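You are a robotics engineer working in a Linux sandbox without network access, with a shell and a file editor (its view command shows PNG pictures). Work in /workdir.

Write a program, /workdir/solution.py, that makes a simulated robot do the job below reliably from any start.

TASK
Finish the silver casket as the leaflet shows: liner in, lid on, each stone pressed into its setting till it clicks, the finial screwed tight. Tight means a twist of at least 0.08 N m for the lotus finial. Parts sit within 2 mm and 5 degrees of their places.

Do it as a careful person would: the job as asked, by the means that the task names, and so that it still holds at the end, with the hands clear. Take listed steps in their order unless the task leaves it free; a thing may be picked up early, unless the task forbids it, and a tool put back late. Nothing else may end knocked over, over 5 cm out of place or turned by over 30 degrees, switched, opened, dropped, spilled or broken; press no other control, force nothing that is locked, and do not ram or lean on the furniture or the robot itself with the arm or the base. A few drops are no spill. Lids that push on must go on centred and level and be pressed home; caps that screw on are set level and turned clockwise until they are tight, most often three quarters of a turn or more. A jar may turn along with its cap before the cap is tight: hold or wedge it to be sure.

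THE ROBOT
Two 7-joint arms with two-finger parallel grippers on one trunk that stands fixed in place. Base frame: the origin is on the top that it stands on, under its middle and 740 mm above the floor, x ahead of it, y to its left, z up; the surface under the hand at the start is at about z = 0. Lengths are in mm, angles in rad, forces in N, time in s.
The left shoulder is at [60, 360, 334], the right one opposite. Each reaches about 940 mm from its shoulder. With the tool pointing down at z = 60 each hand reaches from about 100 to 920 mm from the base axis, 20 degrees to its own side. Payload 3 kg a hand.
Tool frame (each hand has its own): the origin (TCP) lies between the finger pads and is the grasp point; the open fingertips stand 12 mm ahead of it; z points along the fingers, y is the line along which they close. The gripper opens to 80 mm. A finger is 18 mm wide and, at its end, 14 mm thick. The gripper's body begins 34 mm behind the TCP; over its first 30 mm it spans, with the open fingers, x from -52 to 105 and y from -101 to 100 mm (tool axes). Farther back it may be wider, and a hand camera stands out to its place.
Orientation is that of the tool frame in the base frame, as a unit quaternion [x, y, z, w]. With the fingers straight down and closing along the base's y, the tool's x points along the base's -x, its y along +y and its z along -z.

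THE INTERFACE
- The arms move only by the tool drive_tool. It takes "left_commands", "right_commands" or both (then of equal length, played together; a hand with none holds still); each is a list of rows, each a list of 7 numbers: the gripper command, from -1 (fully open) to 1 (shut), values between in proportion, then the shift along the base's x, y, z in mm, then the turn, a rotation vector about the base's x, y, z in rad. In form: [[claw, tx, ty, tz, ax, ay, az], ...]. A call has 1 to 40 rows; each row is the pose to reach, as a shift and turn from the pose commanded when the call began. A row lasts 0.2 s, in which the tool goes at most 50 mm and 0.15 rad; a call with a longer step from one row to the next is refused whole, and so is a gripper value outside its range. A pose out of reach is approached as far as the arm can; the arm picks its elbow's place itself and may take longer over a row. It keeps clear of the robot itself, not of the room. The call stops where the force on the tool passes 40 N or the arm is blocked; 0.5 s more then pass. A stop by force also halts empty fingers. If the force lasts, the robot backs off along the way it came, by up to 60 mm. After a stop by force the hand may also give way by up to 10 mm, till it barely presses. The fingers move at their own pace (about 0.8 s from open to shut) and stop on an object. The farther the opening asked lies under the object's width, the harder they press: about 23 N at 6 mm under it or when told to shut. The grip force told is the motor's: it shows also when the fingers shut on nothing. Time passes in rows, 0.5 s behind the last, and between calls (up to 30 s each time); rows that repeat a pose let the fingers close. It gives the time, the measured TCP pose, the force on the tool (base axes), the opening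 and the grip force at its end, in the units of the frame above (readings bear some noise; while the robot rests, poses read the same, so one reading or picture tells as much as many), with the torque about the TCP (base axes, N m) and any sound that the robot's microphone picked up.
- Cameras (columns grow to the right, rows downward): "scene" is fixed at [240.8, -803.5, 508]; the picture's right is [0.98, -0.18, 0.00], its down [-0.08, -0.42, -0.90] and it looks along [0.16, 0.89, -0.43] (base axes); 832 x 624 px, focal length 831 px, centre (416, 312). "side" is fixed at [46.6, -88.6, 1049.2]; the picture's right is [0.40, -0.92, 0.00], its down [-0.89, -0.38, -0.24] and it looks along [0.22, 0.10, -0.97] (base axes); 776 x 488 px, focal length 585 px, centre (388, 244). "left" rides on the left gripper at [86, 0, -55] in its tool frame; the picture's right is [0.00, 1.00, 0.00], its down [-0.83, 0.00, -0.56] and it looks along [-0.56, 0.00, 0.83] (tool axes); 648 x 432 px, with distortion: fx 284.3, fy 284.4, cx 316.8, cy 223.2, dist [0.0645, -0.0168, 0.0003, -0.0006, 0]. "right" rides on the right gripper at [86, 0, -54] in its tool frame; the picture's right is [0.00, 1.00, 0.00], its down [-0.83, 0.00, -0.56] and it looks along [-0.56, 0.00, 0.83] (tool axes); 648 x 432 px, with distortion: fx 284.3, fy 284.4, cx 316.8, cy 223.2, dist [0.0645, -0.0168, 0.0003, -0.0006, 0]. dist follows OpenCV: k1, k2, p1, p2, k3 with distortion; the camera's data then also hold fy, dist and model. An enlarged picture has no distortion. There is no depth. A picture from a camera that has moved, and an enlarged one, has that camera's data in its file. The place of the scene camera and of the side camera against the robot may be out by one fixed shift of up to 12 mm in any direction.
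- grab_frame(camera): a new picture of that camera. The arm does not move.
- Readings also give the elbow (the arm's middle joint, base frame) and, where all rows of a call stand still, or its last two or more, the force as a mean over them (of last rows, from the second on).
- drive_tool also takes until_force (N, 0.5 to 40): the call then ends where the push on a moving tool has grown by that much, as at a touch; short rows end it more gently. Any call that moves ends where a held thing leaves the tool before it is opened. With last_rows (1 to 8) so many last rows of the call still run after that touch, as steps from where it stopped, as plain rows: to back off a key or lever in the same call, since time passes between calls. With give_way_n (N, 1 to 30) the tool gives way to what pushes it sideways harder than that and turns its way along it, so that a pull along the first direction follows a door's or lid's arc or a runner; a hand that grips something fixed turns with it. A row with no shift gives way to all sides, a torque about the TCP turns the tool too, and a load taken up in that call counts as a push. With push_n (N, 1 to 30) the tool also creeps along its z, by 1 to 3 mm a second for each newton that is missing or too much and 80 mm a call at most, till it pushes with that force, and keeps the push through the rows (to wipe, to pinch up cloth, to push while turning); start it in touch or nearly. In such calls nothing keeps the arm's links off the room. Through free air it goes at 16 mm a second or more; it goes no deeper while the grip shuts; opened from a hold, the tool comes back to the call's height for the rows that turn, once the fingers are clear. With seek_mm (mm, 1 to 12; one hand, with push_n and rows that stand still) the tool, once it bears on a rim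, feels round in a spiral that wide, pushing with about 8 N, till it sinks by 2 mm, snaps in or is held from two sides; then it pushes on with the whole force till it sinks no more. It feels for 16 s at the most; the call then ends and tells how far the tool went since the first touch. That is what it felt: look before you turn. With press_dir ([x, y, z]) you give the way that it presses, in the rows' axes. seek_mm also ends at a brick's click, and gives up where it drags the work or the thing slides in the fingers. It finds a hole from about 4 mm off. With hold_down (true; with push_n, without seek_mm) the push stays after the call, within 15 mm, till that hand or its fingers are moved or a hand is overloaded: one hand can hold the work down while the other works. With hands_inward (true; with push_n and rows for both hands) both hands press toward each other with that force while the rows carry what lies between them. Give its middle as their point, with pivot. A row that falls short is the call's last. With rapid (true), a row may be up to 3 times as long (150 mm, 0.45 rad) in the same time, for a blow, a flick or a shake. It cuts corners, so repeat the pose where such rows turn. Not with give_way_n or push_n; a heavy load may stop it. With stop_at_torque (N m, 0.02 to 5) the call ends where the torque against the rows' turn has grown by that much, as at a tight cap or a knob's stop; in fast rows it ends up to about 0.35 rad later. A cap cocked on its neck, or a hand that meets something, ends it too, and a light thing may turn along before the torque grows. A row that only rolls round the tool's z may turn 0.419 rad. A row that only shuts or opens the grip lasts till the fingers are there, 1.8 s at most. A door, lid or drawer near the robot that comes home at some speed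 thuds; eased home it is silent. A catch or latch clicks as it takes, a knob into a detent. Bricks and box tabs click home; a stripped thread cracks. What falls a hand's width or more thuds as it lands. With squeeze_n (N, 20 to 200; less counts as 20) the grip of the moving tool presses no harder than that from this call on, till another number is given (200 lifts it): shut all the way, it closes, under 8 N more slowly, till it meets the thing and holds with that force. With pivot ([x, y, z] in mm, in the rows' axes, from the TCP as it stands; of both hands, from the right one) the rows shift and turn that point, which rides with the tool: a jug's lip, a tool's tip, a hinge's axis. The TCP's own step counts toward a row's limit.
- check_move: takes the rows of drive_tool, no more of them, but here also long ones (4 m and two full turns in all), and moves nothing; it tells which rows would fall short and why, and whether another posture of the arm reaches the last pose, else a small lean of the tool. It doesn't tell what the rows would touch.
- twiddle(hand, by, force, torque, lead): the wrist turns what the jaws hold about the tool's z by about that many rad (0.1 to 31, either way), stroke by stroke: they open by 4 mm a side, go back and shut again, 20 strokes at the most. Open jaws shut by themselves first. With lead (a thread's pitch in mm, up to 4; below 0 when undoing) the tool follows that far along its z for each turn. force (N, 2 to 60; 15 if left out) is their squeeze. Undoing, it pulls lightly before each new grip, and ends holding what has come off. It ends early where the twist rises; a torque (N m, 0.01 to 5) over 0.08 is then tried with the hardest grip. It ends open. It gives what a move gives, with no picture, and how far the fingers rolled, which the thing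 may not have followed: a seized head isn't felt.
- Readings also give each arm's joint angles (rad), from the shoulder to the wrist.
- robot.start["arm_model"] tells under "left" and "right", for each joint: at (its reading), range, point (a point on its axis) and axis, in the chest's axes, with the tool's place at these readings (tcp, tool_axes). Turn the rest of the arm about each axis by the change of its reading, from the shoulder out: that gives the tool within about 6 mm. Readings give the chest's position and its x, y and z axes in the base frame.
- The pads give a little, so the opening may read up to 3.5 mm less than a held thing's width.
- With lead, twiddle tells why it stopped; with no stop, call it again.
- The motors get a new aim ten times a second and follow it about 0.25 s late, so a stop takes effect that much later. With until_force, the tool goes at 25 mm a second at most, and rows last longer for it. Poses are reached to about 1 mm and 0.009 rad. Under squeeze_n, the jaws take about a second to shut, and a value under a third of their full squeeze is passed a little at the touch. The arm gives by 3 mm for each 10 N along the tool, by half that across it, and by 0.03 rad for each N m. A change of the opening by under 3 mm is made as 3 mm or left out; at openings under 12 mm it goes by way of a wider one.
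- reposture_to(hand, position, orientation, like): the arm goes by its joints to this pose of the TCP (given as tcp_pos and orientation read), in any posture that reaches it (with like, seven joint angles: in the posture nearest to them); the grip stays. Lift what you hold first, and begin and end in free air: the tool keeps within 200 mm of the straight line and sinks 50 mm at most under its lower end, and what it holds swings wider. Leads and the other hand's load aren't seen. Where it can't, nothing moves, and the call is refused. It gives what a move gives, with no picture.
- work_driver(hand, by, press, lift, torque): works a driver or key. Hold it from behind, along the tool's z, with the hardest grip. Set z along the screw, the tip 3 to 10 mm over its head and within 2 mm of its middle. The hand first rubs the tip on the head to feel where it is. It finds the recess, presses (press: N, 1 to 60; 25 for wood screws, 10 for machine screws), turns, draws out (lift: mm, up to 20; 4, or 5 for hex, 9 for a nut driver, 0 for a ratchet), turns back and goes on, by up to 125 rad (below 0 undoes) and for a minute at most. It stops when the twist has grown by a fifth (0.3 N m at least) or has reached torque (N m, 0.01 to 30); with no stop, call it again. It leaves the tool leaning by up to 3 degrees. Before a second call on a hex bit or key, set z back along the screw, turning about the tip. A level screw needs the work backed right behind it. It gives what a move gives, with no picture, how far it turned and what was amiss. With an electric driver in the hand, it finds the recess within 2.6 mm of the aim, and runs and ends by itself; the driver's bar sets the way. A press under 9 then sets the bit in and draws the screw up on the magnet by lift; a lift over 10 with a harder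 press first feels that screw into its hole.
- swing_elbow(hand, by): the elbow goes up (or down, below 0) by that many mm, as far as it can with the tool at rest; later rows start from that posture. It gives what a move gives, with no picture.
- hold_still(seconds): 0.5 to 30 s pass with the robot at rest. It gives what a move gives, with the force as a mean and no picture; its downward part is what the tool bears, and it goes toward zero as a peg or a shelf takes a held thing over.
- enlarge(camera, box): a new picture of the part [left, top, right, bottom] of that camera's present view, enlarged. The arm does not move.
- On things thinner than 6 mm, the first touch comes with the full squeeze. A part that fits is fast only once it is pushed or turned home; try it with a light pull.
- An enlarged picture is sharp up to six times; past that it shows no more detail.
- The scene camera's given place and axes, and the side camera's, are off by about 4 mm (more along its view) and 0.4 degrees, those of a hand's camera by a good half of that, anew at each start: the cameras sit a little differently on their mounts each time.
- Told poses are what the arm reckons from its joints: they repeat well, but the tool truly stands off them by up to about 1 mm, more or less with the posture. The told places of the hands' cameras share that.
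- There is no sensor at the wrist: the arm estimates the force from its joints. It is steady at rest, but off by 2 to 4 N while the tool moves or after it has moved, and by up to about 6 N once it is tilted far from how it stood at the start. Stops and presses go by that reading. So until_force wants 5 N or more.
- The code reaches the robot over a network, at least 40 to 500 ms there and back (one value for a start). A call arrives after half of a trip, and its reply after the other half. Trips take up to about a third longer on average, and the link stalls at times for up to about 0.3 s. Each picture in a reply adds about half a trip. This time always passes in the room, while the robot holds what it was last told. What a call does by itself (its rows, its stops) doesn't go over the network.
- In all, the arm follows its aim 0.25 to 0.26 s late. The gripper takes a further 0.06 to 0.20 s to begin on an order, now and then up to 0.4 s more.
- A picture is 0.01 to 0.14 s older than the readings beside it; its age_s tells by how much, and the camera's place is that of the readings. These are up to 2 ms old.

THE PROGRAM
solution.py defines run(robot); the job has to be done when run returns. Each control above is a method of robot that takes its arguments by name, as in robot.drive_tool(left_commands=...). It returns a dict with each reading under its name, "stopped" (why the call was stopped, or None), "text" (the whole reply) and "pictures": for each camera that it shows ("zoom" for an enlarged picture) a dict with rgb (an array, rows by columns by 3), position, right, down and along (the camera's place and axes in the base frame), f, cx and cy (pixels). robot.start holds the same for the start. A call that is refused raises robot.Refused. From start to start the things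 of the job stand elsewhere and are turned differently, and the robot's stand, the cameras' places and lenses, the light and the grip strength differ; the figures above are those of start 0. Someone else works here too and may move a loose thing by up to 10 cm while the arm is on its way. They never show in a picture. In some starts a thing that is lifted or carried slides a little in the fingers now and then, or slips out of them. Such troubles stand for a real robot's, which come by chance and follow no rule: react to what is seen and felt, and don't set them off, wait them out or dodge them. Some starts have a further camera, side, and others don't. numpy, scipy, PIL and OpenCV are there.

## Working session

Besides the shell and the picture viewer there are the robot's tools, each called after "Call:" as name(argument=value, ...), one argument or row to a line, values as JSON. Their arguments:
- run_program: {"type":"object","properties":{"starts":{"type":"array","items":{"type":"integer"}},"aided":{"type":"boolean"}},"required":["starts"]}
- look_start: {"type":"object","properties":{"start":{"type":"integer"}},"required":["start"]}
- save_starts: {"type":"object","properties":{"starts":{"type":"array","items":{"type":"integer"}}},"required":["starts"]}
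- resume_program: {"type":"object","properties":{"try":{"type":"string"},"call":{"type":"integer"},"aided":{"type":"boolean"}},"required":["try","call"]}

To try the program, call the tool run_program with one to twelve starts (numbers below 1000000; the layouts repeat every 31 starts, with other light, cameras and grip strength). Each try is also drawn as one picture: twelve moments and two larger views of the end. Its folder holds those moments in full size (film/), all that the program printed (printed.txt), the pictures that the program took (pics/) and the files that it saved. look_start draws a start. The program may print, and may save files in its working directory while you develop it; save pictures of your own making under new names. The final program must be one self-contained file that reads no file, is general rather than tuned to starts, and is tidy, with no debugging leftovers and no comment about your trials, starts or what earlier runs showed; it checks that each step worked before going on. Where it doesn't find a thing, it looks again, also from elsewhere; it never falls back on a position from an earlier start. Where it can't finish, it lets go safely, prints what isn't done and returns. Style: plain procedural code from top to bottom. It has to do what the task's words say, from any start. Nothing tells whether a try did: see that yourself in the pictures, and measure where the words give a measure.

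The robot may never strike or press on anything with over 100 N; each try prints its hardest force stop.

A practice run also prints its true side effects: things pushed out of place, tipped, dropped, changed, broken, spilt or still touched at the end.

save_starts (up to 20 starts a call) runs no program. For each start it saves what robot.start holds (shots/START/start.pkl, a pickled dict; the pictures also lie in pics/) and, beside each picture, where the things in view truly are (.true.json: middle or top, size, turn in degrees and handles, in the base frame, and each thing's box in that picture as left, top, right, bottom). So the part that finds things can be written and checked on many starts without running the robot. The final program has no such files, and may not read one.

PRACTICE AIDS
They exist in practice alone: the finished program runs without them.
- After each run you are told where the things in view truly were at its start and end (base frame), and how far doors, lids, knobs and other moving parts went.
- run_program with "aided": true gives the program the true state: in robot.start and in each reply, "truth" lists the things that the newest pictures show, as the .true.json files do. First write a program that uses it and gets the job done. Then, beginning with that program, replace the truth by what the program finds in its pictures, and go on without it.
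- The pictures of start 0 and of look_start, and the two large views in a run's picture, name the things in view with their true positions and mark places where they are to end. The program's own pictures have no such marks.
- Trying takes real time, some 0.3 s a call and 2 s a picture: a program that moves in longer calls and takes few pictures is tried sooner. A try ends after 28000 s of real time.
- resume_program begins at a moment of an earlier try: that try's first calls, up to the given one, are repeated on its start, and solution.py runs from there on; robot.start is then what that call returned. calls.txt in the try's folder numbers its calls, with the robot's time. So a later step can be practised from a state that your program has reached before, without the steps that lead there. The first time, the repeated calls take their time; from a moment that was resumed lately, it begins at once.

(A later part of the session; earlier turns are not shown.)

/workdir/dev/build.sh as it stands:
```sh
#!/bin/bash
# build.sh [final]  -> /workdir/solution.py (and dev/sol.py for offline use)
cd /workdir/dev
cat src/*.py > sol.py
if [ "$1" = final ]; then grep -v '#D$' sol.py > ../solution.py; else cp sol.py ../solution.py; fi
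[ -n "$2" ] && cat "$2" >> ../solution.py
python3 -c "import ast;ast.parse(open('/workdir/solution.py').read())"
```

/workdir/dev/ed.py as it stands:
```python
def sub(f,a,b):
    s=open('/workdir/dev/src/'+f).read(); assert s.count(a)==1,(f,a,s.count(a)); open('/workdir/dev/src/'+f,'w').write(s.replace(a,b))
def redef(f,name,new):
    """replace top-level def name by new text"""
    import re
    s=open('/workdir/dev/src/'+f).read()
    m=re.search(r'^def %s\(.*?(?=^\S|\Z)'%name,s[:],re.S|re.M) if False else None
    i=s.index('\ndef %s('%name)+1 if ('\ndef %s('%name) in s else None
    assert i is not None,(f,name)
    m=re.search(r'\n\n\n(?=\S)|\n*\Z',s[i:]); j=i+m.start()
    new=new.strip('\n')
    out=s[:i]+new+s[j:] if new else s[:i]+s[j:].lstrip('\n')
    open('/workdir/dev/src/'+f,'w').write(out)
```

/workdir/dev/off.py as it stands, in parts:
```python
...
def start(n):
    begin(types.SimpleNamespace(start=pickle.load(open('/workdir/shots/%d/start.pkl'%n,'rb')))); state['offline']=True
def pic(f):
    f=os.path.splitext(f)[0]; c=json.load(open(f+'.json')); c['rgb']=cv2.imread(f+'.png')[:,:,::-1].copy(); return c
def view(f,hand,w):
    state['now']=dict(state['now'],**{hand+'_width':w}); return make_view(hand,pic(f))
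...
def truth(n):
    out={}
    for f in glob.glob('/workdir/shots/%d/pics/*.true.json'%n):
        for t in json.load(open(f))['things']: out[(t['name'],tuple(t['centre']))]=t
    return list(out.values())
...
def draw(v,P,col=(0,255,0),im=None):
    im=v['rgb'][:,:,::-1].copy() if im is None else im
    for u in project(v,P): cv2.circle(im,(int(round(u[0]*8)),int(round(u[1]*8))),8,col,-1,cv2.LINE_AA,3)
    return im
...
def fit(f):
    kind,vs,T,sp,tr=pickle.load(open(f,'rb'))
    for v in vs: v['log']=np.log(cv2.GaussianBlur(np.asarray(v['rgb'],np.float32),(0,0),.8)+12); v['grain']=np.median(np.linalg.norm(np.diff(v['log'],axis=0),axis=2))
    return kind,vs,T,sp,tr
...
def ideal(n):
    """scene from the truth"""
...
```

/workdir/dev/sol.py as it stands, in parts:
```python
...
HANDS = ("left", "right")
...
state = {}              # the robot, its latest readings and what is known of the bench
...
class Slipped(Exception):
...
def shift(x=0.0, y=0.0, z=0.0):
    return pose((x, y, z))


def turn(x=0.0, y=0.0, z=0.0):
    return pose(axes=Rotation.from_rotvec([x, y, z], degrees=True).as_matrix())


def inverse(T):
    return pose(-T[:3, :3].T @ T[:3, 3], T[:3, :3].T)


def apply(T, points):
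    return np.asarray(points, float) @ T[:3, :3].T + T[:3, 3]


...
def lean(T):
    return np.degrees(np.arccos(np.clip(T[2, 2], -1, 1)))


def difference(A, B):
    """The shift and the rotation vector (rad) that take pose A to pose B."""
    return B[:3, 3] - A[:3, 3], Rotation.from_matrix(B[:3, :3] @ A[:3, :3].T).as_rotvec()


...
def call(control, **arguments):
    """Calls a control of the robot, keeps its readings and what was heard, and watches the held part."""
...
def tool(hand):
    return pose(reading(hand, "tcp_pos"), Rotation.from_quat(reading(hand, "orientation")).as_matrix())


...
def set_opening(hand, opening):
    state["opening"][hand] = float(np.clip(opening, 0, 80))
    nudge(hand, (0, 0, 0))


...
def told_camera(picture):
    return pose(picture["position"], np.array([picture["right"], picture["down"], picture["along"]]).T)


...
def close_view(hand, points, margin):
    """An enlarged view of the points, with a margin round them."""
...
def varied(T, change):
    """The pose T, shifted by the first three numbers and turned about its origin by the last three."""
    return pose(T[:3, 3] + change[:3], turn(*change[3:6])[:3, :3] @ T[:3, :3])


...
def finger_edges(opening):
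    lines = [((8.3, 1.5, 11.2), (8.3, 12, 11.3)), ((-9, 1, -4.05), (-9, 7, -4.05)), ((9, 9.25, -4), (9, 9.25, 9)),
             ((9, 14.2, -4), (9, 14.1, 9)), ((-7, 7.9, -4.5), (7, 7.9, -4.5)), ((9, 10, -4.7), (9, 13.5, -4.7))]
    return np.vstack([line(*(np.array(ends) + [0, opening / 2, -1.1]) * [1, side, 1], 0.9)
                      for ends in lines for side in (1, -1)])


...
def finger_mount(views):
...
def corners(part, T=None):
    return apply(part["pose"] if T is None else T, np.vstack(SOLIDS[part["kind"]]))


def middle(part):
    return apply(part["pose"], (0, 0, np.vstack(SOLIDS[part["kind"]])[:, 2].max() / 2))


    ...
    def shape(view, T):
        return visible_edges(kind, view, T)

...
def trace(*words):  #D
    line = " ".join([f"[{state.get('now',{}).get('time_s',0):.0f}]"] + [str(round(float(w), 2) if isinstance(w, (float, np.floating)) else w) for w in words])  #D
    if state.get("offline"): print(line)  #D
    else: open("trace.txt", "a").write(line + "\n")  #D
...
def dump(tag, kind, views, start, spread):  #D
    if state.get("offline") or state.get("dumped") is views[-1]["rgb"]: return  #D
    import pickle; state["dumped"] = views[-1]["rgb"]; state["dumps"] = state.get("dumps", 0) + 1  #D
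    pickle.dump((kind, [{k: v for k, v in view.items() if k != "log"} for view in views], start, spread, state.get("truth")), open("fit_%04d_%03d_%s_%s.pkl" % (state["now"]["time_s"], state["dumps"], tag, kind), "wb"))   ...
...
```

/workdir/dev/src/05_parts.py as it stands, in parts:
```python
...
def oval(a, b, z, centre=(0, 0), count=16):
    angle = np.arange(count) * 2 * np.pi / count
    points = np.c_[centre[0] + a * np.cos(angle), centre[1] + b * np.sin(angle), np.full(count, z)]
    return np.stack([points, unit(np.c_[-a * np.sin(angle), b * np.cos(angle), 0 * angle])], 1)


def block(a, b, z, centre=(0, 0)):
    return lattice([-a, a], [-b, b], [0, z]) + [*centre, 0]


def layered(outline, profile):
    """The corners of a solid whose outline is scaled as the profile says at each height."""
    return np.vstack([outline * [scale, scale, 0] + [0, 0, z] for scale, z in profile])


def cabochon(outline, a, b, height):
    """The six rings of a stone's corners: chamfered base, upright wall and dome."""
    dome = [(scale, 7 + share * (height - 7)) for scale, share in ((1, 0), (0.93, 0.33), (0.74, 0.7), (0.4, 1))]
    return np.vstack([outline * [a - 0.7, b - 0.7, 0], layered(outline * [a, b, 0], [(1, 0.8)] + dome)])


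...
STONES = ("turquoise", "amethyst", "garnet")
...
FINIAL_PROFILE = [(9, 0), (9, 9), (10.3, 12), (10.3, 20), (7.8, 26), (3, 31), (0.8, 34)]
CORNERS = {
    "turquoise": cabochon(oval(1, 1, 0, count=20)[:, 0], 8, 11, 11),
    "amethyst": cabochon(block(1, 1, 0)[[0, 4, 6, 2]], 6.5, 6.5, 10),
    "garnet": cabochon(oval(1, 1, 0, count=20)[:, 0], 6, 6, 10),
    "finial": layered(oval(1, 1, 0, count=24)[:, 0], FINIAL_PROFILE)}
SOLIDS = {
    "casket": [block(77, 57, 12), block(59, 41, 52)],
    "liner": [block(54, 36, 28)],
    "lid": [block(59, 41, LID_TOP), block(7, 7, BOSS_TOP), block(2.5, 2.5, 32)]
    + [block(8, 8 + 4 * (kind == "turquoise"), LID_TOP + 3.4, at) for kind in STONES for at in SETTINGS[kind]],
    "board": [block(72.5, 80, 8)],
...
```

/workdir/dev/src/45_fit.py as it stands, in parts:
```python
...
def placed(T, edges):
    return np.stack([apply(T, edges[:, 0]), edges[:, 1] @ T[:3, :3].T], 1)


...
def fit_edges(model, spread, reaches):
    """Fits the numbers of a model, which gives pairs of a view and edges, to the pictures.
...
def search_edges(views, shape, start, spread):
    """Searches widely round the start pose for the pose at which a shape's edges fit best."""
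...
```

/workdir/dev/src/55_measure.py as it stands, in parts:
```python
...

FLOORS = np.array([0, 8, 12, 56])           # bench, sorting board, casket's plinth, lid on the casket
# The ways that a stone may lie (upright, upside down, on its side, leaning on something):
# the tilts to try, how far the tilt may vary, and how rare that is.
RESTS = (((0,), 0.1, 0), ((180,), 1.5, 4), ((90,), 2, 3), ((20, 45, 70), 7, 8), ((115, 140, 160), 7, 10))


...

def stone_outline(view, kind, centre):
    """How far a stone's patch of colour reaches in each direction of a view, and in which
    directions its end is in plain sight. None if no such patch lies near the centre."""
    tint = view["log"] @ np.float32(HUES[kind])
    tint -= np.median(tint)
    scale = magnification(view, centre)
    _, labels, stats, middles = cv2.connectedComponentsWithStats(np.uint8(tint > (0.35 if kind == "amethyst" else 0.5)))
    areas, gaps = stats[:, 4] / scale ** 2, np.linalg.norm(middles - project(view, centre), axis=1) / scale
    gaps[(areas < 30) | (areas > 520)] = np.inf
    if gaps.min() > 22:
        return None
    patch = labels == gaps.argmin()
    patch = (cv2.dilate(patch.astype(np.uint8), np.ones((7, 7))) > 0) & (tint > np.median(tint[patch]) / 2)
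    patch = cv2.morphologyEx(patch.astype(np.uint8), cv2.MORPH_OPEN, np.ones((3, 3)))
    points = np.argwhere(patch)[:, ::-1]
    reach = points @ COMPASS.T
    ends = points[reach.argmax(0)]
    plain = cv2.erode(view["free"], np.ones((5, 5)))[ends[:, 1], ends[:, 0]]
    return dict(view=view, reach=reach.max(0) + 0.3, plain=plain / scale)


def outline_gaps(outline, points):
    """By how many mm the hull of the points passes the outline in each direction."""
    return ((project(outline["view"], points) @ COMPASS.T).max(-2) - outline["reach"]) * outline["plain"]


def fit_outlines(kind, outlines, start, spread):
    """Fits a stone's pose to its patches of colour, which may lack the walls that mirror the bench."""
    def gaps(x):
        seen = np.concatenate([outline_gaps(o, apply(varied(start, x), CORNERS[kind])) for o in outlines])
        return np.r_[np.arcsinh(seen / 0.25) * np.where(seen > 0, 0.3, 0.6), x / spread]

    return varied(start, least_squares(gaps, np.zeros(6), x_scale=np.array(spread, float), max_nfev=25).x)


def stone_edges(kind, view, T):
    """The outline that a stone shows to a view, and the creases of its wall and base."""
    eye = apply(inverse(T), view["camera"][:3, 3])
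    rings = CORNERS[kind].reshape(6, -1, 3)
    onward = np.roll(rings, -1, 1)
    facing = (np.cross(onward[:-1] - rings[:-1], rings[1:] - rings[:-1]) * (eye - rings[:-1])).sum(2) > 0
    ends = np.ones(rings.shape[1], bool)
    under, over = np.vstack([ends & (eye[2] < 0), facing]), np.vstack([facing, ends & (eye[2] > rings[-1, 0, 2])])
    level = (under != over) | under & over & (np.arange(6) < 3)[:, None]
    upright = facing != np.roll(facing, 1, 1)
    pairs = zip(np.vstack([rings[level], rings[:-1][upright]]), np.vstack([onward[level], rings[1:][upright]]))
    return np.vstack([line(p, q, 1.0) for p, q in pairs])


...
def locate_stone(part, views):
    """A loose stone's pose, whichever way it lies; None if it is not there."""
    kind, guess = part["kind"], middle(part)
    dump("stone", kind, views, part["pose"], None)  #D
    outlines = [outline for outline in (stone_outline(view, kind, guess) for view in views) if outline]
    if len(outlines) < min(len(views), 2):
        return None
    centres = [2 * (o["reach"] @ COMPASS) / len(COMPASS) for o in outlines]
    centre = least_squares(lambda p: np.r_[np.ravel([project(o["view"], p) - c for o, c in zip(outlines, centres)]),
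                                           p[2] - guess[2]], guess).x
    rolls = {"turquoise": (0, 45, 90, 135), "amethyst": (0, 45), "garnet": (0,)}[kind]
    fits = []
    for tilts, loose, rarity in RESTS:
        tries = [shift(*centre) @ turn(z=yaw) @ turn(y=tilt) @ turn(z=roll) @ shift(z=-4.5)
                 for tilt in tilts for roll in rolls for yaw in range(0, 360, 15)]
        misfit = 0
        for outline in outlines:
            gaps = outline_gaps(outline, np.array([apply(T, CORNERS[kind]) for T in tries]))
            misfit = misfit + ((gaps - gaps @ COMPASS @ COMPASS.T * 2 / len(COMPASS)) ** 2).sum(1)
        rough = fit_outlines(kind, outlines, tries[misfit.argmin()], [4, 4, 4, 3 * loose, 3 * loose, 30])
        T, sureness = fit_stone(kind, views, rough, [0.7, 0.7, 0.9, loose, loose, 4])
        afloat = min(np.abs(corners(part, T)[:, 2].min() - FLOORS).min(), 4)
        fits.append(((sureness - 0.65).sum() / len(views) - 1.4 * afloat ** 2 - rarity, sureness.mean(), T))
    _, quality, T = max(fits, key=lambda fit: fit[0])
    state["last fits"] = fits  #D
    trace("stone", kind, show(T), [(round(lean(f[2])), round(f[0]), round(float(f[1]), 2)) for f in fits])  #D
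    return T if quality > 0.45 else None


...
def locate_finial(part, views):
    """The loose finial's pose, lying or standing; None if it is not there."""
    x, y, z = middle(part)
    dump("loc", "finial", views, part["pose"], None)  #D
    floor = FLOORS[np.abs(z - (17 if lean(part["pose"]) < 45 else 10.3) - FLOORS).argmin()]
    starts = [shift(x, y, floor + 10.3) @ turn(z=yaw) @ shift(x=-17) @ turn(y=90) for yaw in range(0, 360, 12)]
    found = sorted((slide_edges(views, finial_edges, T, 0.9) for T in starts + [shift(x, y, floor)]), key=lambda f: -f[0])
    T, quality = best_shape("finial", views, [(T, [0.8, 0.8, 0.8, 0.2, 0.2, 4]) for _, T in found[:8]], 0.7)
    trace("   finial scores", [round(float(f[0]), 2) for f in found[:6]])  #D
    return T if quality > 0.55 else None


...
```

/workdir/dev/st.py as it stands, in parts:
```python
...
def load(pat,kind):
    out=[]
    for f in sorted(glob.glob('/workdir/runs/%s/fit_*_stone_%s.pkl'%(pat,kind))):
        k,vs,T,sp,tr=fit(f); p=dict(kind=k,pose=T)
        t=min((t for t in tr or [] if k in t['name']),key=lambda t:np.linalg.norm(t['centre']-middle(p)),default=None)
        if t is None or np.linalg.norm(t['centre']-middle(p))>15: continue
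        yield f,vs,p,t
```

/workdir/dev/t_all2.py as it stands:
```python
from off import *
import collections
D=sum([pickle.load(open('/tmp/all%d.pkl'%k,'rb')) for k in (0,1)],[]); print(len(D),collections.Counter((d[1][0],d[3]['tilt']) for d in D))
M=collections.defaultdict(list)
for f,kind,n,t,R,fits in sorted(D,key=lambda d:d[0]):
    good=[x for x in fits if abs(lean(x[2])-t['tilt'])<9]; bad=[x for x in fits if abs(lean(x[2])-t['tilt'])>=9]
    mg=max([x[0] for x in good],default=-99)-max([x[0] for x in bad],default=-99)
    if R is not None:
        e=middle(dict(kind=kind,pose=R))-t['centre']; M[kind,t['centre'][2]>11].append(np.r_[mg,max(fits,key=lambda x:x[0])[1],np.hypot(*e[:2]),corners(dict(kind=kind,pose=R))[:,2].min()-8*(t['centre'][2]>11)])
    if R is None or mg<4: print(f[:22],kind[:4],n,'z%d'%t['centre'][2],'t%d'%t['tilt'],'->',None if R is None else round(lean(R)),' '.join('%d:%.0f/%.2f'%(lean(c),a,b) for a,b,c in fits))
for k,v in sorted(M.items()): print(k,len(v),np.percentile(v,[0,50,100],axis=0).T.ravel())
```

```bash
cd /workdir/dev; cat > _e.py <<'E'
from ed import *
redef('05_parts.py','cabochon','''
def cabochon(outline, a, b, crown):
    """The six rings of a stone's corners: chamfered base, upright wall and crown."""
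    return np.vstack([outline * [a - 0.65, b - 0.65, 0], layered(outline * [a, b, 0], [(1, 0.7), (1, 7)] + crown)])
''')
sub('05_parts.py','''    "turquoise": cabochon(oval(1, 1, 0, count=20)[:, 0], 8, 11, 11),
    "amethyst": cabochon(block(1, 1, 0)[[0, 4, 6, 2]], 6.5, 6.5, 10),
    "garnet": cabochon(oval(1, 1, 0, count=20)[:, 0], 6, 6, 10),''','''    "turquoise": cabochon(oval(1, 1, 0)[:, 0], 8, 11, [(0.9, 9.1), (0.74, 10), (0.4, 11)]),
    "amethyst": cabochon(block(1, 1, 0)[[0, 4, 6, 2]], 6.5, 6.5, DOME),
    "garnet": cabochon(oval(1, 1, 0, count=20)[:, 0], 6, 6, DOME),''')
sub('05_parts.py','CORNERS = {','DOME = [(0.93, 8), (0.74, 9.1), (0.4, 10)]\nCORNERS = {')
sub('55_measure.py','''under & over & (np.arange(6) < 3)[:, None]''','''under & over & np.isin(range(6), (0, 1, 3 if kind == "turquoise" else 2))[:, None]''')
sub('55_measure.py','''FLOORS = np.array([0, 8, 12, 56])           # bench, sorting board, casket's plinth, lid on the casket
# The ways that a stone may lie (upright, upside down, on its side, leaning on something):
# the tilts to try, how far the tilt may vary, and how rare that is.
RESTS = (((0,), 0.1, 0), ((180,), 1.5, 4), ((90,), 2, 3), ((20, 45, 70), 7, 8), ((115, 140, 160), 7, 10))
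''','''# The ways that a stone may lie (upright, upside down, on its side, leaning on something):
# the tilts to try, how far the tilt may vary, and how rare that is in the open and by a step.
RESTS = (((0,), 0.1, 0, 0), ((180,), 1.5, 4, 4), ((90,), 2, 3, 3), ((20, 45, 70), 7, 12, 3), ((115, 140, 160), 7, 14, 6))
''')
sub('55_measure.py','''def stone_outline(''','''def floors_near(point):
    """The heights of the level faces that a small part at that point may rest on, and whether
    one of them ends there."""
    floors, step = [0.0], False
    for part in state["parts"]:
        if part["kind"] in ("board", "casket", "lid"):
            *size, z = SOLIDS[part["kind"]][0].max(0)
            inside = min(size - np.abs(apply(inverse(part["pose"]), point)[:2]))
            floors += [part["pose"][2, 3] + z] * int(inside > -14)
            step |= abs(inside) < 14
    return np.array(floors), step


def stone_outline(''')
redef('55_measure.py','fit_outlines','''
def fit_outlines(kind, outlines, start, spread, floors):
    """Fits a stone's pose to its patches of colour, which may lack the walls that mirror the bench."""
    def gaps(x, pull):
        points = apply(varied(start, x), CORNERS[kind])
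        seen = np.concatenate([outline_gaps(outline, points) for outline in outlines])
        afloat = np.abs(points[:, 2].min() - floors).min()
        return np.r_[np.arcsinh(seen / 0.25) * np.where(seen > 0, 0.3, 0.6), pull * np.tanh(afloat / 4), x / spread]

    x = np.zeros(6)
    for pull in (0, 25):
        x = least_squares(gaps, x, x_scale=np.array(spread, float), max_nfev=20, args=(pull,)).x
    return varied(start, x)
''')
sub('55_measure.py','''    fits = []
    for tilts, loose, rarity in RESTS:''','''    floors, step = floors_near(centre)
    fits = []
    for tilts, loose, *rarity in RESTS:''')
sub('55_measure.py','3 * loose, 3 * loose, 30])','3 * loose, 3 * loose, 30], floors)')
sub('55_measure.py','[0.7, 0.7, 0.9, loose, loose, 4]','[0.7, 0.7, 0.5, loose, loose, 4]')
sub('55_measure.py','.min() - FLOORS).min(), 4)','.min() - floors).min(), 4)')
sub('55_measure.py','afloat ** 2 - rarity,','afloat ** 2 - rarity[int(step)],')
sub('55_measure.py','''    floor = FLOORS[np.abs(z - (17 if lean(part["pose"]) < 45 else 10.3) - FLOORS).argmin()]
''','''    floors = floors_near((x, y, z))[0]
    floor = floors[np.abs(z - (17 if lean(part["pose"]) < 45 else 10.3) - floors).argmin()]
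''')
E
python3 _e.py; ./build.sh dev; grep -n FLOORS src/*
cat > t_all.py <<'E'
from st import *
import sys
out=[]; pats=sys.argv[2:] or ['0[234]*']; cur=None
for kind in STONES:
  for pat in pats:
    for i,(f,vs,p,t) in enumerate(load(pat,kind)):
        if i%2!=int(sys.argv[1]): continue
        n=int(f.split('start')[1].split('/')[0])%31
        if n!=cur: ideal(n); cur=n; state['parts']=[q for q in state['parts'] if q['kind']!='lid']
        state['last fits']=[]; R=locate_stone(p,vs)
        out.append((f[14:-4],kind,len(vs),t,R,state['last fits']))
pickle.dump(out,open('/tmp/all%s.pkl'%sys.argv[1],'wb'))
E
(timeout 570 python3 t_all.py 0 '029*' > /tmp/a1 2>&1 &  timeout 570 python3 t_all.py 1 '029*' > /tmp/a2 2>&1; wait); cat /tmp/a1 /tmp/a2; python3 t_all2.py
```

```text
111 Counter({('g', 0): 33, ('a', 0): 15, ('t', 176): 14, ('t', 0): 14, ('t', 31): 14, ('g', 94): 14, ('a', 180): 7})
029_start13/fit_0325_0 turq 3 z14 t0 -> 166 0:-34/0.42 166:-18/0.64 87:-20/0.59 32:-44/0.57 122:-35/0.63
029_start13/fit_0382_0 garn 3 z13 t0 -> 179 0:-9/0.80 178:-5/0.83 76:-10/0.72 32:-14/0.72 136:-19/0.62
029_start13/fit_0402_0 amet 3 z13 t0 -> 69 0:-5/0.61 162:-22/0.68 68:-0/0.72 43:-21/0.78 143:-22/0.60
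029_start28/fit_0290_0 garn 3 z5 t0 -> 0 0:25/0.99 177:22/0.89 82:-1/0.74 0:13/0.99 177:12/0.89
029_start44/fit_0300_0 turq 3 z14 t0 -> 63 0:-20/0.58 154:-26/0.55 63:-10/0.62 57:-24/0.62 129:-29/0.58
029_start44/fit_0317_0 garn 3 z13 t0 -> 34 0:-15/0.54 170:-17/0.73 73:-19/0.66 34:-11/0.71 140:-14/0.67
029_start59/fit_0218_0 turq 3 z14 t0 -> 64 0:-27/0.58 175:-22/0.58 64:-15/0.57 41:-22/0.58 163:-37/0.58
029_start7/fit_0123_00 turq 3 z14 t0 -> 171 0:-19/0.68 171:-16/0.64 66:-22/0.50 64:-31/0.52 120:-44/0.45
029_start75/fit_0207_0 turq 3 z14 t0 -> 63 0:-27/0.61 164:-25/0.59 62:-9/0.66 62:-18/0.66 138:-32/0.56
('amethyst', False) 18 [ 8.91 17.   28.27  0.87  0.97  1.    0.13  0.95  1.84 -0.47  0.4   1.12]
('amethyst', True) 4 [-4.44  9.83 15.63  0.68  0.83  0.98  0.29  1.34  2.7  -6.47 -4.08 -0.53]
('garnet', False) 44 [ 2.67 13.05 39.69  0.9   0.98  1.    0.16  1.36  2.7  -3.26 -0.78  0.16]
('garnet', True) 3 [-4.01 -3.87 11.8   0.64  0.71  0.83  1.31  1.49  1.99 -6.63 -6.41 -3.75]
('turquoise', False) 34 [10.86 32.41 46.92  0.73  0.96  0.99  0.1   1.17  2.64 -0.67  0.21  1.62]
('turquoise', True) 8 [-18.46  -6.66  45.44   0.57   0.65   0.86   0.77   1.71   3.87  -6.74  -5.09  -0.02]
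```

```bash
cd /workdir/dev; cat > _b.py <<'E'
from st import *
for n in range(31):
    ideal(n); print(n,[(t['name'],t['centre'],t['size'],t['yaw']) for t in truth(n) if 'board' in t['name'] or 'tray' in t['name']], [p['kind'][0] for p in state['parts']].count('b'))
print(set(t['name'] for n in range(31) for t in truth(n)))
E
python3 _b.py
```

```text
0 [('sorting board', [295.0, -162.0, 4.0], [145.0, 160.0, 8.0], -90.0)] 1
1 [('sorting board', [283.0, -125.0, 4.0], [145.0, 160.0, 8.0], -90.0)] 1
2 [] 0
3 [('sorting board', [233.0, -75.0, 4.0], [145.0, 160.0, 8.0], -90.0)] 1
4 [('sorting board', [377.0, -124.0, 4.0], [145.0, 160.0, 8.0], -90.0)] 1
5 [('sorting board', [242.0, -183.0, 4.0], [145.0, 160.0, 8.0], -92.0)] 1
6 [('sorting board', [294.0, -67.0, 4.0], [145.0, 160.0, 8.0], -90.0)] 1
7 [] 0
8 [('sorting board', [357.0, -136.0, 4.0], [145.0, 160.0, 8.0], -102.0)] 1
9 [] 0
10 [('sorting board', [233.0, -125.0, 4.0], [145.0, 160.0, 8.0], -90.0)] 1
11 [] 0
12 [('sorting board', [319.0, 88.0, 4.0], [145.0, 160.0, 8.0], -83.0)] 1
13 [] 0
14 [('sorting board', [283.0, -125.0, 4.0], [145.0, 160.0, 8.0], -90.0)] 1
15 [] 0
16 [('sorting board', [303.0, -122.0, 4.0], [145.0, 160.0, 8.0], -89.0)] 1
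17 [] 0
18 [] 0
19 [('sorting board', [298.0, -59.0, 4.0], [145.0, 160.0, 8.0], -83.0)] 1
20 [] 0
21 [] 0
22 [('sorting board', [283.0, -25.0, 4.0], [145.0, 160.0, 8.0], -90.0)] 1
23 [] 0
24 [] 0
25 [] 0
26 [] 0
27 [('sorting board', [280.0, -136.0, 4.0], [145.0, 160.0, 8.0], -99.0)] 1
28 [] 0
29 [('sorting board', [300.0, -135.0, 4.0], [145.0, 160.0, 8.0], -97.0)] 1
30 [] 0
{'teal-stone link', 'leaflet', 'velvet liner', 'round garnet', 'oval turquoise', 'hand file', 'lotus finial', 'silver casket', 'casket lid', 'link rest', 'square amethyst', 'sorting board'}
```

```bash
cd /workdir/dev; cat > _e.py <<'E'
from ed import *
sub('55_measure.py','floors, step = [0.0], False','floors, step = [0.0, 8.0], False        # the bench and the sorting board')
E
python3 _e.py; ./build.sh dev
cat > t_all.py <<'E'
from st import *
import sys
out=[]; pats=sys.argv[2:] or ['0[234]*']; cur=None
for kind in STONES:
  for pat in pats:
    for i,(f,vs,p,t) in enumerate(load(pat,kind)):
        if i%2!=int(sys.argv[1]): continue
        n=int(f.split('start')[1].split('/')[0])%31
        if n!=cur: ideal(n); cur=n; base=[q for q in state['parts'] if q['kind']!='lid']
        state['parts']=base+[dict(kind='board',pose=shift(*b['centre'][:2])@turn(z=b['yaw'])) for b in pickle.load(open(f,'rb'))[4] if 'board' in b['name']]
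        state['last fits']=[]; R=locate_stone(p,vs)
        out.append((f[14:-4],kind,len(vs),t,R,state['last fits']))
pickle.dump(out,open('/tmp/all%s.pkl'%sys.argv[1],'wb'))
E
(timeout 570 python3 t_all.py 0 '029*' > /tmp/a1 2>&1 &  timeout 570 python3 t_all.py 1 '029*' > /tmp/a2 2>&1; wait); cat /tmp/a1 /tmp/a2; python3 t_all2.py
```

```text
111 Counter({('g', 0): 33, ('a', 0): 15, ('t', 176): 14, ('t', 0): 14, ('t', 31): 14, ('g', 94): 14, ('a', 180): 7})
029_start28/fit_0290_0 garn 3 z5 t0 -> 0 0:25/0.99 177:22/0.89 82:-1/0.74 0:13/0.99 177:12/0.89
('amethyst', False) 18 [ 8.91 17.   28.27  0.87  0.97  1.    0.13  0.95  1.84 -0.47  0.4   1.12]
('amethyst', True) 4 [14.28 22.53 31.34  0.94  0.96  0.97  0.31  1.34  2.23 -1.64 -0.47 -0.19]
('garnet', False) 44 [ 2.67 13.05 39.69  0.9   0.98  1.    0.16  1.36  2.7  -3.26 -0.78  0.16]
('garnet', True) 3 [11.37 13.31 21.13  0.94  0.95  0.97  0.67  1.34  1.51 -0.89 -0.78 -0.59]
('turquoise', False) 34 [11.86 33.63 46.92  0.73  0.96  0.99  0.1   1.17  2.64 -0.67  0.21  1.62]
('turquoise', True) 8 [21.04 35.9  45.45  0.81  0.87  0.96  0.63  1.1   2.09 -0.9  -0.26  0.29]
```

```bash
cd /workdir/dev; cat > _b.py <<'E'
from off import *
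D=sum([pickle.load(open('/tmp/all%d.pkl'%k,'rb')) for k in (0,1)],[])
for f,kind,n,t,R,fits in sorted(D,key=lambda d:d[0]):
    e=middle(dict(kind=kind,pose=R))-t['centre']; lo=corners(dict(kind=kind,pose=R))[:,2].min()-8*(t['centre'][2]>11)
    if abs(lo)>1.3 or np.hypot(*e[:2])>2.2: print(f[:22],kind,t['centre'],t['tilt'],e,round(lo,1),round(lean(R)),fit('/workdir/runs/'+f+'.pkl')[1][0]['hand'])
E
python3 _b.py; grep -h calibrated ../runs/029_start{7,29,0,28}/trace.txt
```

```text
029_start13/fit_0304_0 garnet [83.0, -126.0, 5.0] 0 [-1.02  2.5  -0.78] -0.8 0 left
029_start13/fit_0402_0 amethyst [248.0, -168.0, 13.0] 0 [-1.89  1.17 -0.14] -0.2 0 left
029_start25/fit_0153_0 garnet [26.0, 91.0, 5.0] 0 [-0.55 -0.8  -1.51] -1.5 0 right
029_start25/fit_0178_0 garnet [354.0, 80.0, 5.0] 0 [-1.68 -1.92 -0.67] -0.7 0 right
029_start25/fit_0195_0 garnet [150.0, 130.0, 5.0] 0 [-1.79 -1.56 -1.51] -1.5 0 right
029_start28/fit_0153_0 turquoise [345.0, 194.0, 10.0] 31 [0.6  2.   0.39] 1.6 24 right
029_start29/fit_0153_0 garnet [193.0, -149.0, 6.0] 94 [ 0.73 -0.42 -1.23] -1.4 94 left
029_start29/fit_0181_0 garnet [193.0, -149.0, 6.0] 94 [-0.57 -0.74 -1.33] -1.5 95 left
029_start29/fit_0234_0 garnet [193.0, -149.0, 6.0] 94 [-0.54 -0.68 -1.42] -1.5 95 left
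029_start7/fit_0098_00 turquoise [285.0, 224.0, 6.0] 0 [ 2.43 -1.04 -0.8 ] -0.4 0 right
029_start7/fit_0175_00 garnet [316.0, -28.0, 6.0] 94 [ 1.67  0.39 -1.2 ] -1.3 95 right
029_start7/fit_0229_01 garnet [316.0, -28.0, 6.0] 94 [-0.37 -0.59 -2.93] -3.1 95 left
029_start7/fit_0260_01 garnet [316.0, -28.0, 6.0] 94 [-0.7   0.04 -2.59] -2.7 95 left
029_start7/fit_0273_01 garnet [316.0, -28.0, 6.0] 94 [-1.11 -0.46 -3.15] -3.3 95 left
029_start7/fit_0303_01 amethyst [239.0, -136.0, 13.0] 0 [-1.33 -0.22 -1.62] -1.6 0 left
[10] calibrated [0.83, 0.84] [ 81.58  -1.51 -52.03] [ 86.12  -0.29 -54.74]
[15] calibrated [0.99, 0.99] [ 87.27  -2.34 -54.62] [ 84.79   0.11 -54.19]
[12] calibrated [0.87, 0.87] [ 84.74   0.35 -53.51] [ 85.31  -0.7  -55.01]
[17] calibrated [0.96, 0.96] [ 86.99  -1.65 -56.65] [ 85.81   0.61 -54.01]
[13] calibrated [0.76, 0.76] [ 88.68  -2.25 -57.64] [ 85.49  -0.69 -55.1 ]
[19] calibrated [1.0, 1.0] [ 86.45   0.07 -54.78] [ 85.63   0.9  -54.04]
[14] calibrated [0.95, 0.94] [ 84.92   2.26 -54.78] [ 85.39   0.6  -54.79]
[20] calibrated [1.0, 1.0] [ 86.61  -3.39 -55.36] [ 86.59  -0.27 -54.21]
```

```bash
cd /workdir/dev; ls ../runs/029_start7/pics | head -20; cat > _b.py <<'E'
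from off import *
import sys
tiles=[]
for n in (7,0):
    start(n%31); state['now']=dict(state['now'])
    import pickle
    fs=sorted(glob.glob('/workdir/runs/029_start%d/pics/*zoom*.png'%n))[:2]
    vs=[view(f,'left',w) for f,w in zip(fs,(80.1,8))]
    for v in vs: v['free'][5:-5,5:-5]=1
    M=finger_mount(vs)
    for v in vs:
        v['camera']=v['tool']@M
        im=draw(v,apply(v['tool'],finger_edges(v['opening'])[:,0]),im=(255*(v['rgb'][:,:,::-1]/255)**.6).astype(np.uint8)); print(im.shape)
        tiles.append(cv2.resize(im,None,fx=800/im.shape[1],fy=800/im.shape[1],interpolation=cv2.INTER_AREA))
h=max(tiles[0].shape[0]+tiles[1].shape[0],tiles[2].shape[0]+tiles[3].shape[0])
cols=[np.vstack(tiles[i:i+2]) for i in (0,2)]
cv2.imwrite('/workdir/v/a.png',np.hstack([np.pad(c,((0,h-len(c)),(0,0),(0,0))) for c in cols]))
E
python3 _b.py
```

```text
000_left.json
000_left.png
000_right.json
000_right.png
000_scene.json
000_scene.png
000_side.json
000_side.png
008_zoom.json
008_zoom.png
011_zoom.json
011_zoom.png
015_zoom.json
015_zoom.png
018_zoom.json
018_zoom.png
024_right.json
024_right.png
031_right.json
031_right.png
[0] calibrated [0.87, 0.87] [ 81.72  -1.5  -52.12] [ 86.12  -0.29 -54.74]
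(436, 648, 3)
(436, 648, 3)
[0] calibrated [0.76, 0.76] [ 88.68  -2.25 -57.65] [ 85.49  -0.69 -55.1 ]
(436, 648, 3)
(436, 648, 3)
```

View /workdir/v/a.png

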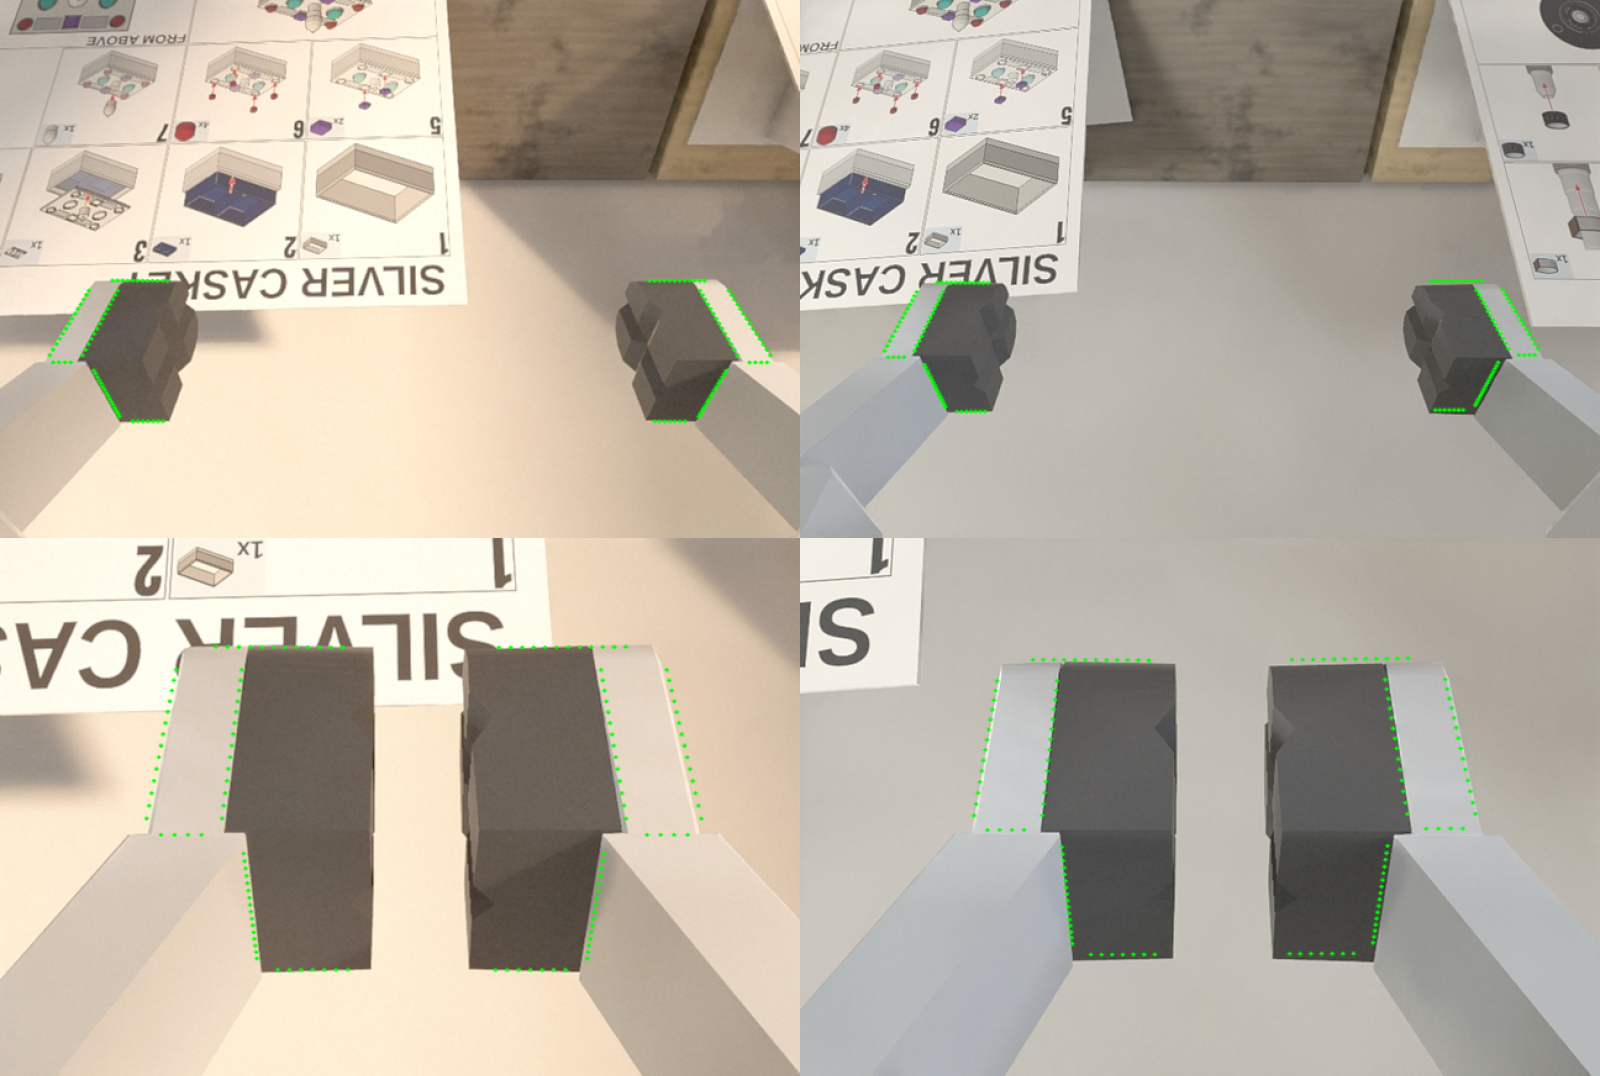

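```bash
cd /workdir/dev; cat > _e.py <<'E'
from ed import *
redef('45_fit.py','calibrate','''
def calibrate(hand):
    """Finds how the camera sits on the hand, from where it sees the open and the shut fingers."""
    views = []
    for opening in (80, 8):
        set_opening(hand, opening)
        call("hold_still", seconds=0.5)
        views.append(close_view(hand, apply(tool(hand), finger_edges(opening)[:, 0]), 9))
        views[-1]["free"][5:-5, 5:-5] = 1
    state["mount"][hand] = finger_mount(views, state["told mount"][hand])
''')
redef('45_fit.py','finger_mount','''
def finger_mount(views, told):
    """The camera's pose in the tool's frame, fitted to views of the fingers."""
    views, fits = [dict(view, camera=told) for view in views], []
    while len(fits) < 2 or len(fits) < 6 and max(fit[0] for fit in fits) < 0.85:
        start = search_edges(views, lambda view, T: finger_edges(view["opening"]), np.eye(4), [2.5, 2.5, 2.5, 0, 0, 0])

        def model(x):
            fingers = varied(start, np.r_[x[:3], x[3] * told[:3, 2]])
            return [(view, placed(fingers, finger_edges(view["opening"] + slack))) for view, slack in zip(views, x[4:])]

        x, quality = fit_edges(model, [3, 3, 3, 0.15, 0.05, 0.3], [1.0, 0.6, 0.4])
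        fits.append((quality, inverse(varied(start, np.r_[x[:3], x[3] * told[:3, 2]])) @ told))
    quality, mount = max(fits, key=lambda fit: fit[0])
    trace("calibrated", [round(fit[0], 2) for fit in fits], mount[:3, 3], told[:3, 3], x[3:])  #D
    return mount if quality > 0.5 else told
''')
E
python3 _e.py; ./build.sh dev; cat > _b.py <<'E'
from off import *
import sys
for r in sorted(glob.glob('/workdir/runs/029_start*')+glob.glob('/workdir/runs/028_start*'))[:14]:
    n=int(r.split('start')[1]); 
    start(n%31); state['now']=dict(state['now'])
    old=[l for l in open(r+'/trace.txt') if 'calibrated' in l]
    F=sorted(glob.glob(r+'/pics/*zoom*.png'))
    for k,hand in enumerate(HANDS):
        told=inverse(tool(hand))@told_camera(pic(r+'/pics/000_'+hand)) if n<31 else None
        if told is None: continue
        state['told mount'][hand]=state['mount'][hand]=told
        vs=[view(f,hand,w) for f,w in zip(F[2*k:2*k+2],(80.1,8))]
        for v in vs: v['free'][5:-5,5:-5]=1
        print(n,hand[0],'moved',difference(vs[0]['tool'],vs[1]['tool'])[0],'old',old[k][16:52],end=' ')
        M=finger_mount(vs,told)
E
python3 _b.py | sed 's/  */ /g'
```

```text
13 l moved [-0.1 0.11 -0.1 ] old [0.92, 0.91] [ 85.34 0. -55.32] [0] calibrated [0.87, 0.87] [ 85.6 0.14 -55.33] [ 86.1 0.7 -54.8] [ 0.15 0. -0.29]
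13 r moved [-0. -0.01 -0.1 ] old [0.95, 0.95] [ 87.13 -1.18 -52.93] [0] calibrated [0.95, 0.95] [ 87.28 -1.2 -52.99] [ 85.4 -0.9 -54.1] [0.11 0.01 0.52]
15 l moved [0. 0. 0.] old [0.98, 0.98] [ 85.47 -0.44 -53.14] [0] calibrated [0.99, 0.99] [ 85.58 -0.44 -53.22] [ 85.5 1.1 -54.8] [ 0.01 -0. 0.55]
15 r moved [ 0. 0. -0.1] old [0.99, 1.0] [ 82.28 1.35 -55.06] [ [0] calibrated [0.99, 0.99] [ 82.45 1.34 -55.14] [ 86.4 -0.7 -54.5] [ 0.08 0.02 -0.6 ]
16 l moved [-0.01 0.1 -0.1 ] old [0.93, 0.94] [ 83.26 1.66 -50.6 ] [0] calibrated [0.95, 0.95] [ 83.3 1.79 -50.54] [ 85.09 0.73 -54.87] [-0.09 0. 1.05]
16 r moved [ 0. 0. -0.1] old [1.0, 1.0] [ 83.49 -1.57 -53.36] [ [0] calibrated [1.0, 1.0] [ 83.56 -1.56 -53.37] [ 86.2 -0.6 -54.1] [-0.2 0.01 0.02]
17 l moved [-0. 0.01 0. ] old [0.92, 0.92] [ 81. -1. -50.62] [0] calibrated [0.92, 0.92] [ 80.98 -1. -50.61] [ 86. -0.4 -54.7] [-0.18 -0. 1.15]
17 r moved [-0. 0. 0.] old [1.0, 1.0] [ 88.98 -0.32 -57.87] [ [0] calibrated [1.0, 1.0] [ 89. -0.3 -57.88] [ 84.9 -0.1 -54.2] [-0.17 0.01 -0.33]
18 l moved [0. 0.1 0. ] old [0.95, 0.95] [ 87.48 -1.45 -55.25] [0] calibrated [0.95, 0.95] [ 87.54 -1.37 -55.27] [ 85. -0.4 -54.7] [0.04 0. 0.83]
18 r moved [0. 0. 0.] old [0.96, 0.96] [ 85.91 0.85 -56.82] [0] calibrated [0.96, 0.96] [ 85.99 0.85 -56.88] [ 85.71 0.7 -54.13] [ 0.02 0.02 -0.42]
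20 l moved [-0.4 0.32 -0.3 ] old [0.69, 0.7, 0.69, 0.69, 0.69, 0.69] [0] calibrated [0.98, 0.98] [ 84.78 0.59 -54.31] [ 86.4 -0.87 -54.9 ] [ 0.06 0.02 -0.29]
20 r moved [ 0. 0. -0.1] old [0.95, 0.95] [ 87.13 2.19 -58.21] [0] calibrated [0.94, 0.94] [ 87.21 2.21 -58.21] [ 84.5 0. -53.9] [-0.23 0.01 1.04]
21 l moved [ 0. -0. -0.1] old [0.99, 0.99] [ 85.45 -1.17 -58.12] [0] calibrated [0.99, 0.99] [ 85.57 -1.19 -58.15] [ 85.7 1.4 -54.8] [0.01 0.01 0.59]
21 r moved [0. 0. 0.] old [0.97, 0.97] [ 88.57 2.7 -59.4 ] [0] calibrated [0.97, 0.97] [ 88.63 2.71 -59.45] [ 86.1 -0.71 -54.1 ] [0.1 0.01 0.61]
22 l moved [-0.01 0. -0.1 ] old [0.98, 0.98] [ 84.35 0.74 -53.18] [0] calibrated [0.98, 0.98] [ 84.35 0.71 -53.12] [ 86.4 -0.5 -55. ] [0.11 0. 1.16]
22 r moved [-0.1 -0.01 0. ] old [0.98, 0.98] [ 88.41 -0.02 -53.96] [0] calibrated [0.98, 0.98] [ 88.41 -0.03 -53.92] [ 84.9 0. -54. ] [0.18 0.01 0.57]
8 l moved [-0.01 0.01 -0.1 ] old [1.0, 1.0] [ 86.03 -0.22 -53.44] [ [0] calibrated [0.99, 0.99] [ 86.19 -0.22 -53.47] [ 84.7 0.57 -54.7 ] [-0.01 0. 0.62]
8 r moved [-0.01 0. -0. ] old [1.0, 1.0] [ 85.3 1.59 -52.74] [ [0] calibrated [1.0, 1.0] [ 85.36 1.59 -52.78] [ 86.6 0.2 -54.2] [-0.02 0. 0.26]
9 l moved [ 0. 0.02 -0.5 ] old [0.62, 0.62, 0.61, 0.62, 0.61, 0.62] [0] calibrated [0.98, 0.99] [ 86.72 -1.22 -55.85] [ 86.11 0.19 -54.73] [ 0.03 0.02 -0.69]
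9 r moved [0. 0. 0.] old [0.93, 0.93] [ 85.86 0.72 -52.99] [0] calibrated [0.93, 0.93] [ 85.95 0.72 -53.05] [ 85.59 -1. -53.97] [ 0.11 0.01 -0.24]
0 l moved [-0.89 -0.12 0.02] old [0.76, 0.76] [ 88.68 -2.25 -57.64] [0] calibrated [1.0, 1.0] [ 88.75 -2.65 -57.25] [ 85.5 -0.7 -55.1] [ 0.3 -0. 0.17]
0 r moved [0. 0. 0.] old [1.0, 1.0] [ 86.45 0.07 -54.78] [ [0] calibrated [1.0, 1.0] [ 86.45 0.08 -54.78] [ 85.61 0.9 -54.03] [0.17 0.02 0.12]
13 l moved [-0.1 0.11 -0.1 ] old [0.92, 0.91] [ 85.34 0. -55.32] [0] calibrated [0.87, 0.87] [ 85.6 0.14 -55.33] [ 86.1 0.7 -54.8] [ 0.15 0. -0.29]
13 r moved [ 0. -0. -0.1] old [0.96, 0.96] [ 87.13 -1.19 -52.95] [0] calibrated [0.96, 0.96] [ 87.28 -1.2 -52.98] [ 85.4 -0.9 -54.1] [0.11 0.01 0.52]
25 l moved [ 0. 0. -0.1] old [0.93, 0.93] [ 86.03 0.11 -51.7 ] [0] calibrated [0.92, 0.93] [ 86.17 0.11 -51.75] [ 86.5 0.7 -54.8] [-0.03 -0.02 1.2 ]
25 r moved [ 0. 0. -0.1] old [0.93, 0.93] [ 86.83 -1.59 -55.61] [0] calibrated [0.97, 0.97] [ 87.01 -1.57 -55.68] [ 85.91 -0.8 -54.03] [-0.39 -0. 0. ]
28 l moved [-0.01 -0.01 -0.1 ] old [0.95, 0.94] [ 84.92 2.26 -54.78] [0] calibrated [0.96, 0.96] [ 85.01 2.26 -54.79] [ 85.4 0.6 -54.8] [0.1 0.01 0.19]
28 r moved [ 0. -0. 0.01] old [1.0, 1.0] [ 86.61 -3.39 -55.36] [ [0] calibrated [1.0, 1.0] [ 86.65 -3.4 -55.39] [ 86.6 -0.27 -54.2 ] [-0.18 0. 0.84]
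```

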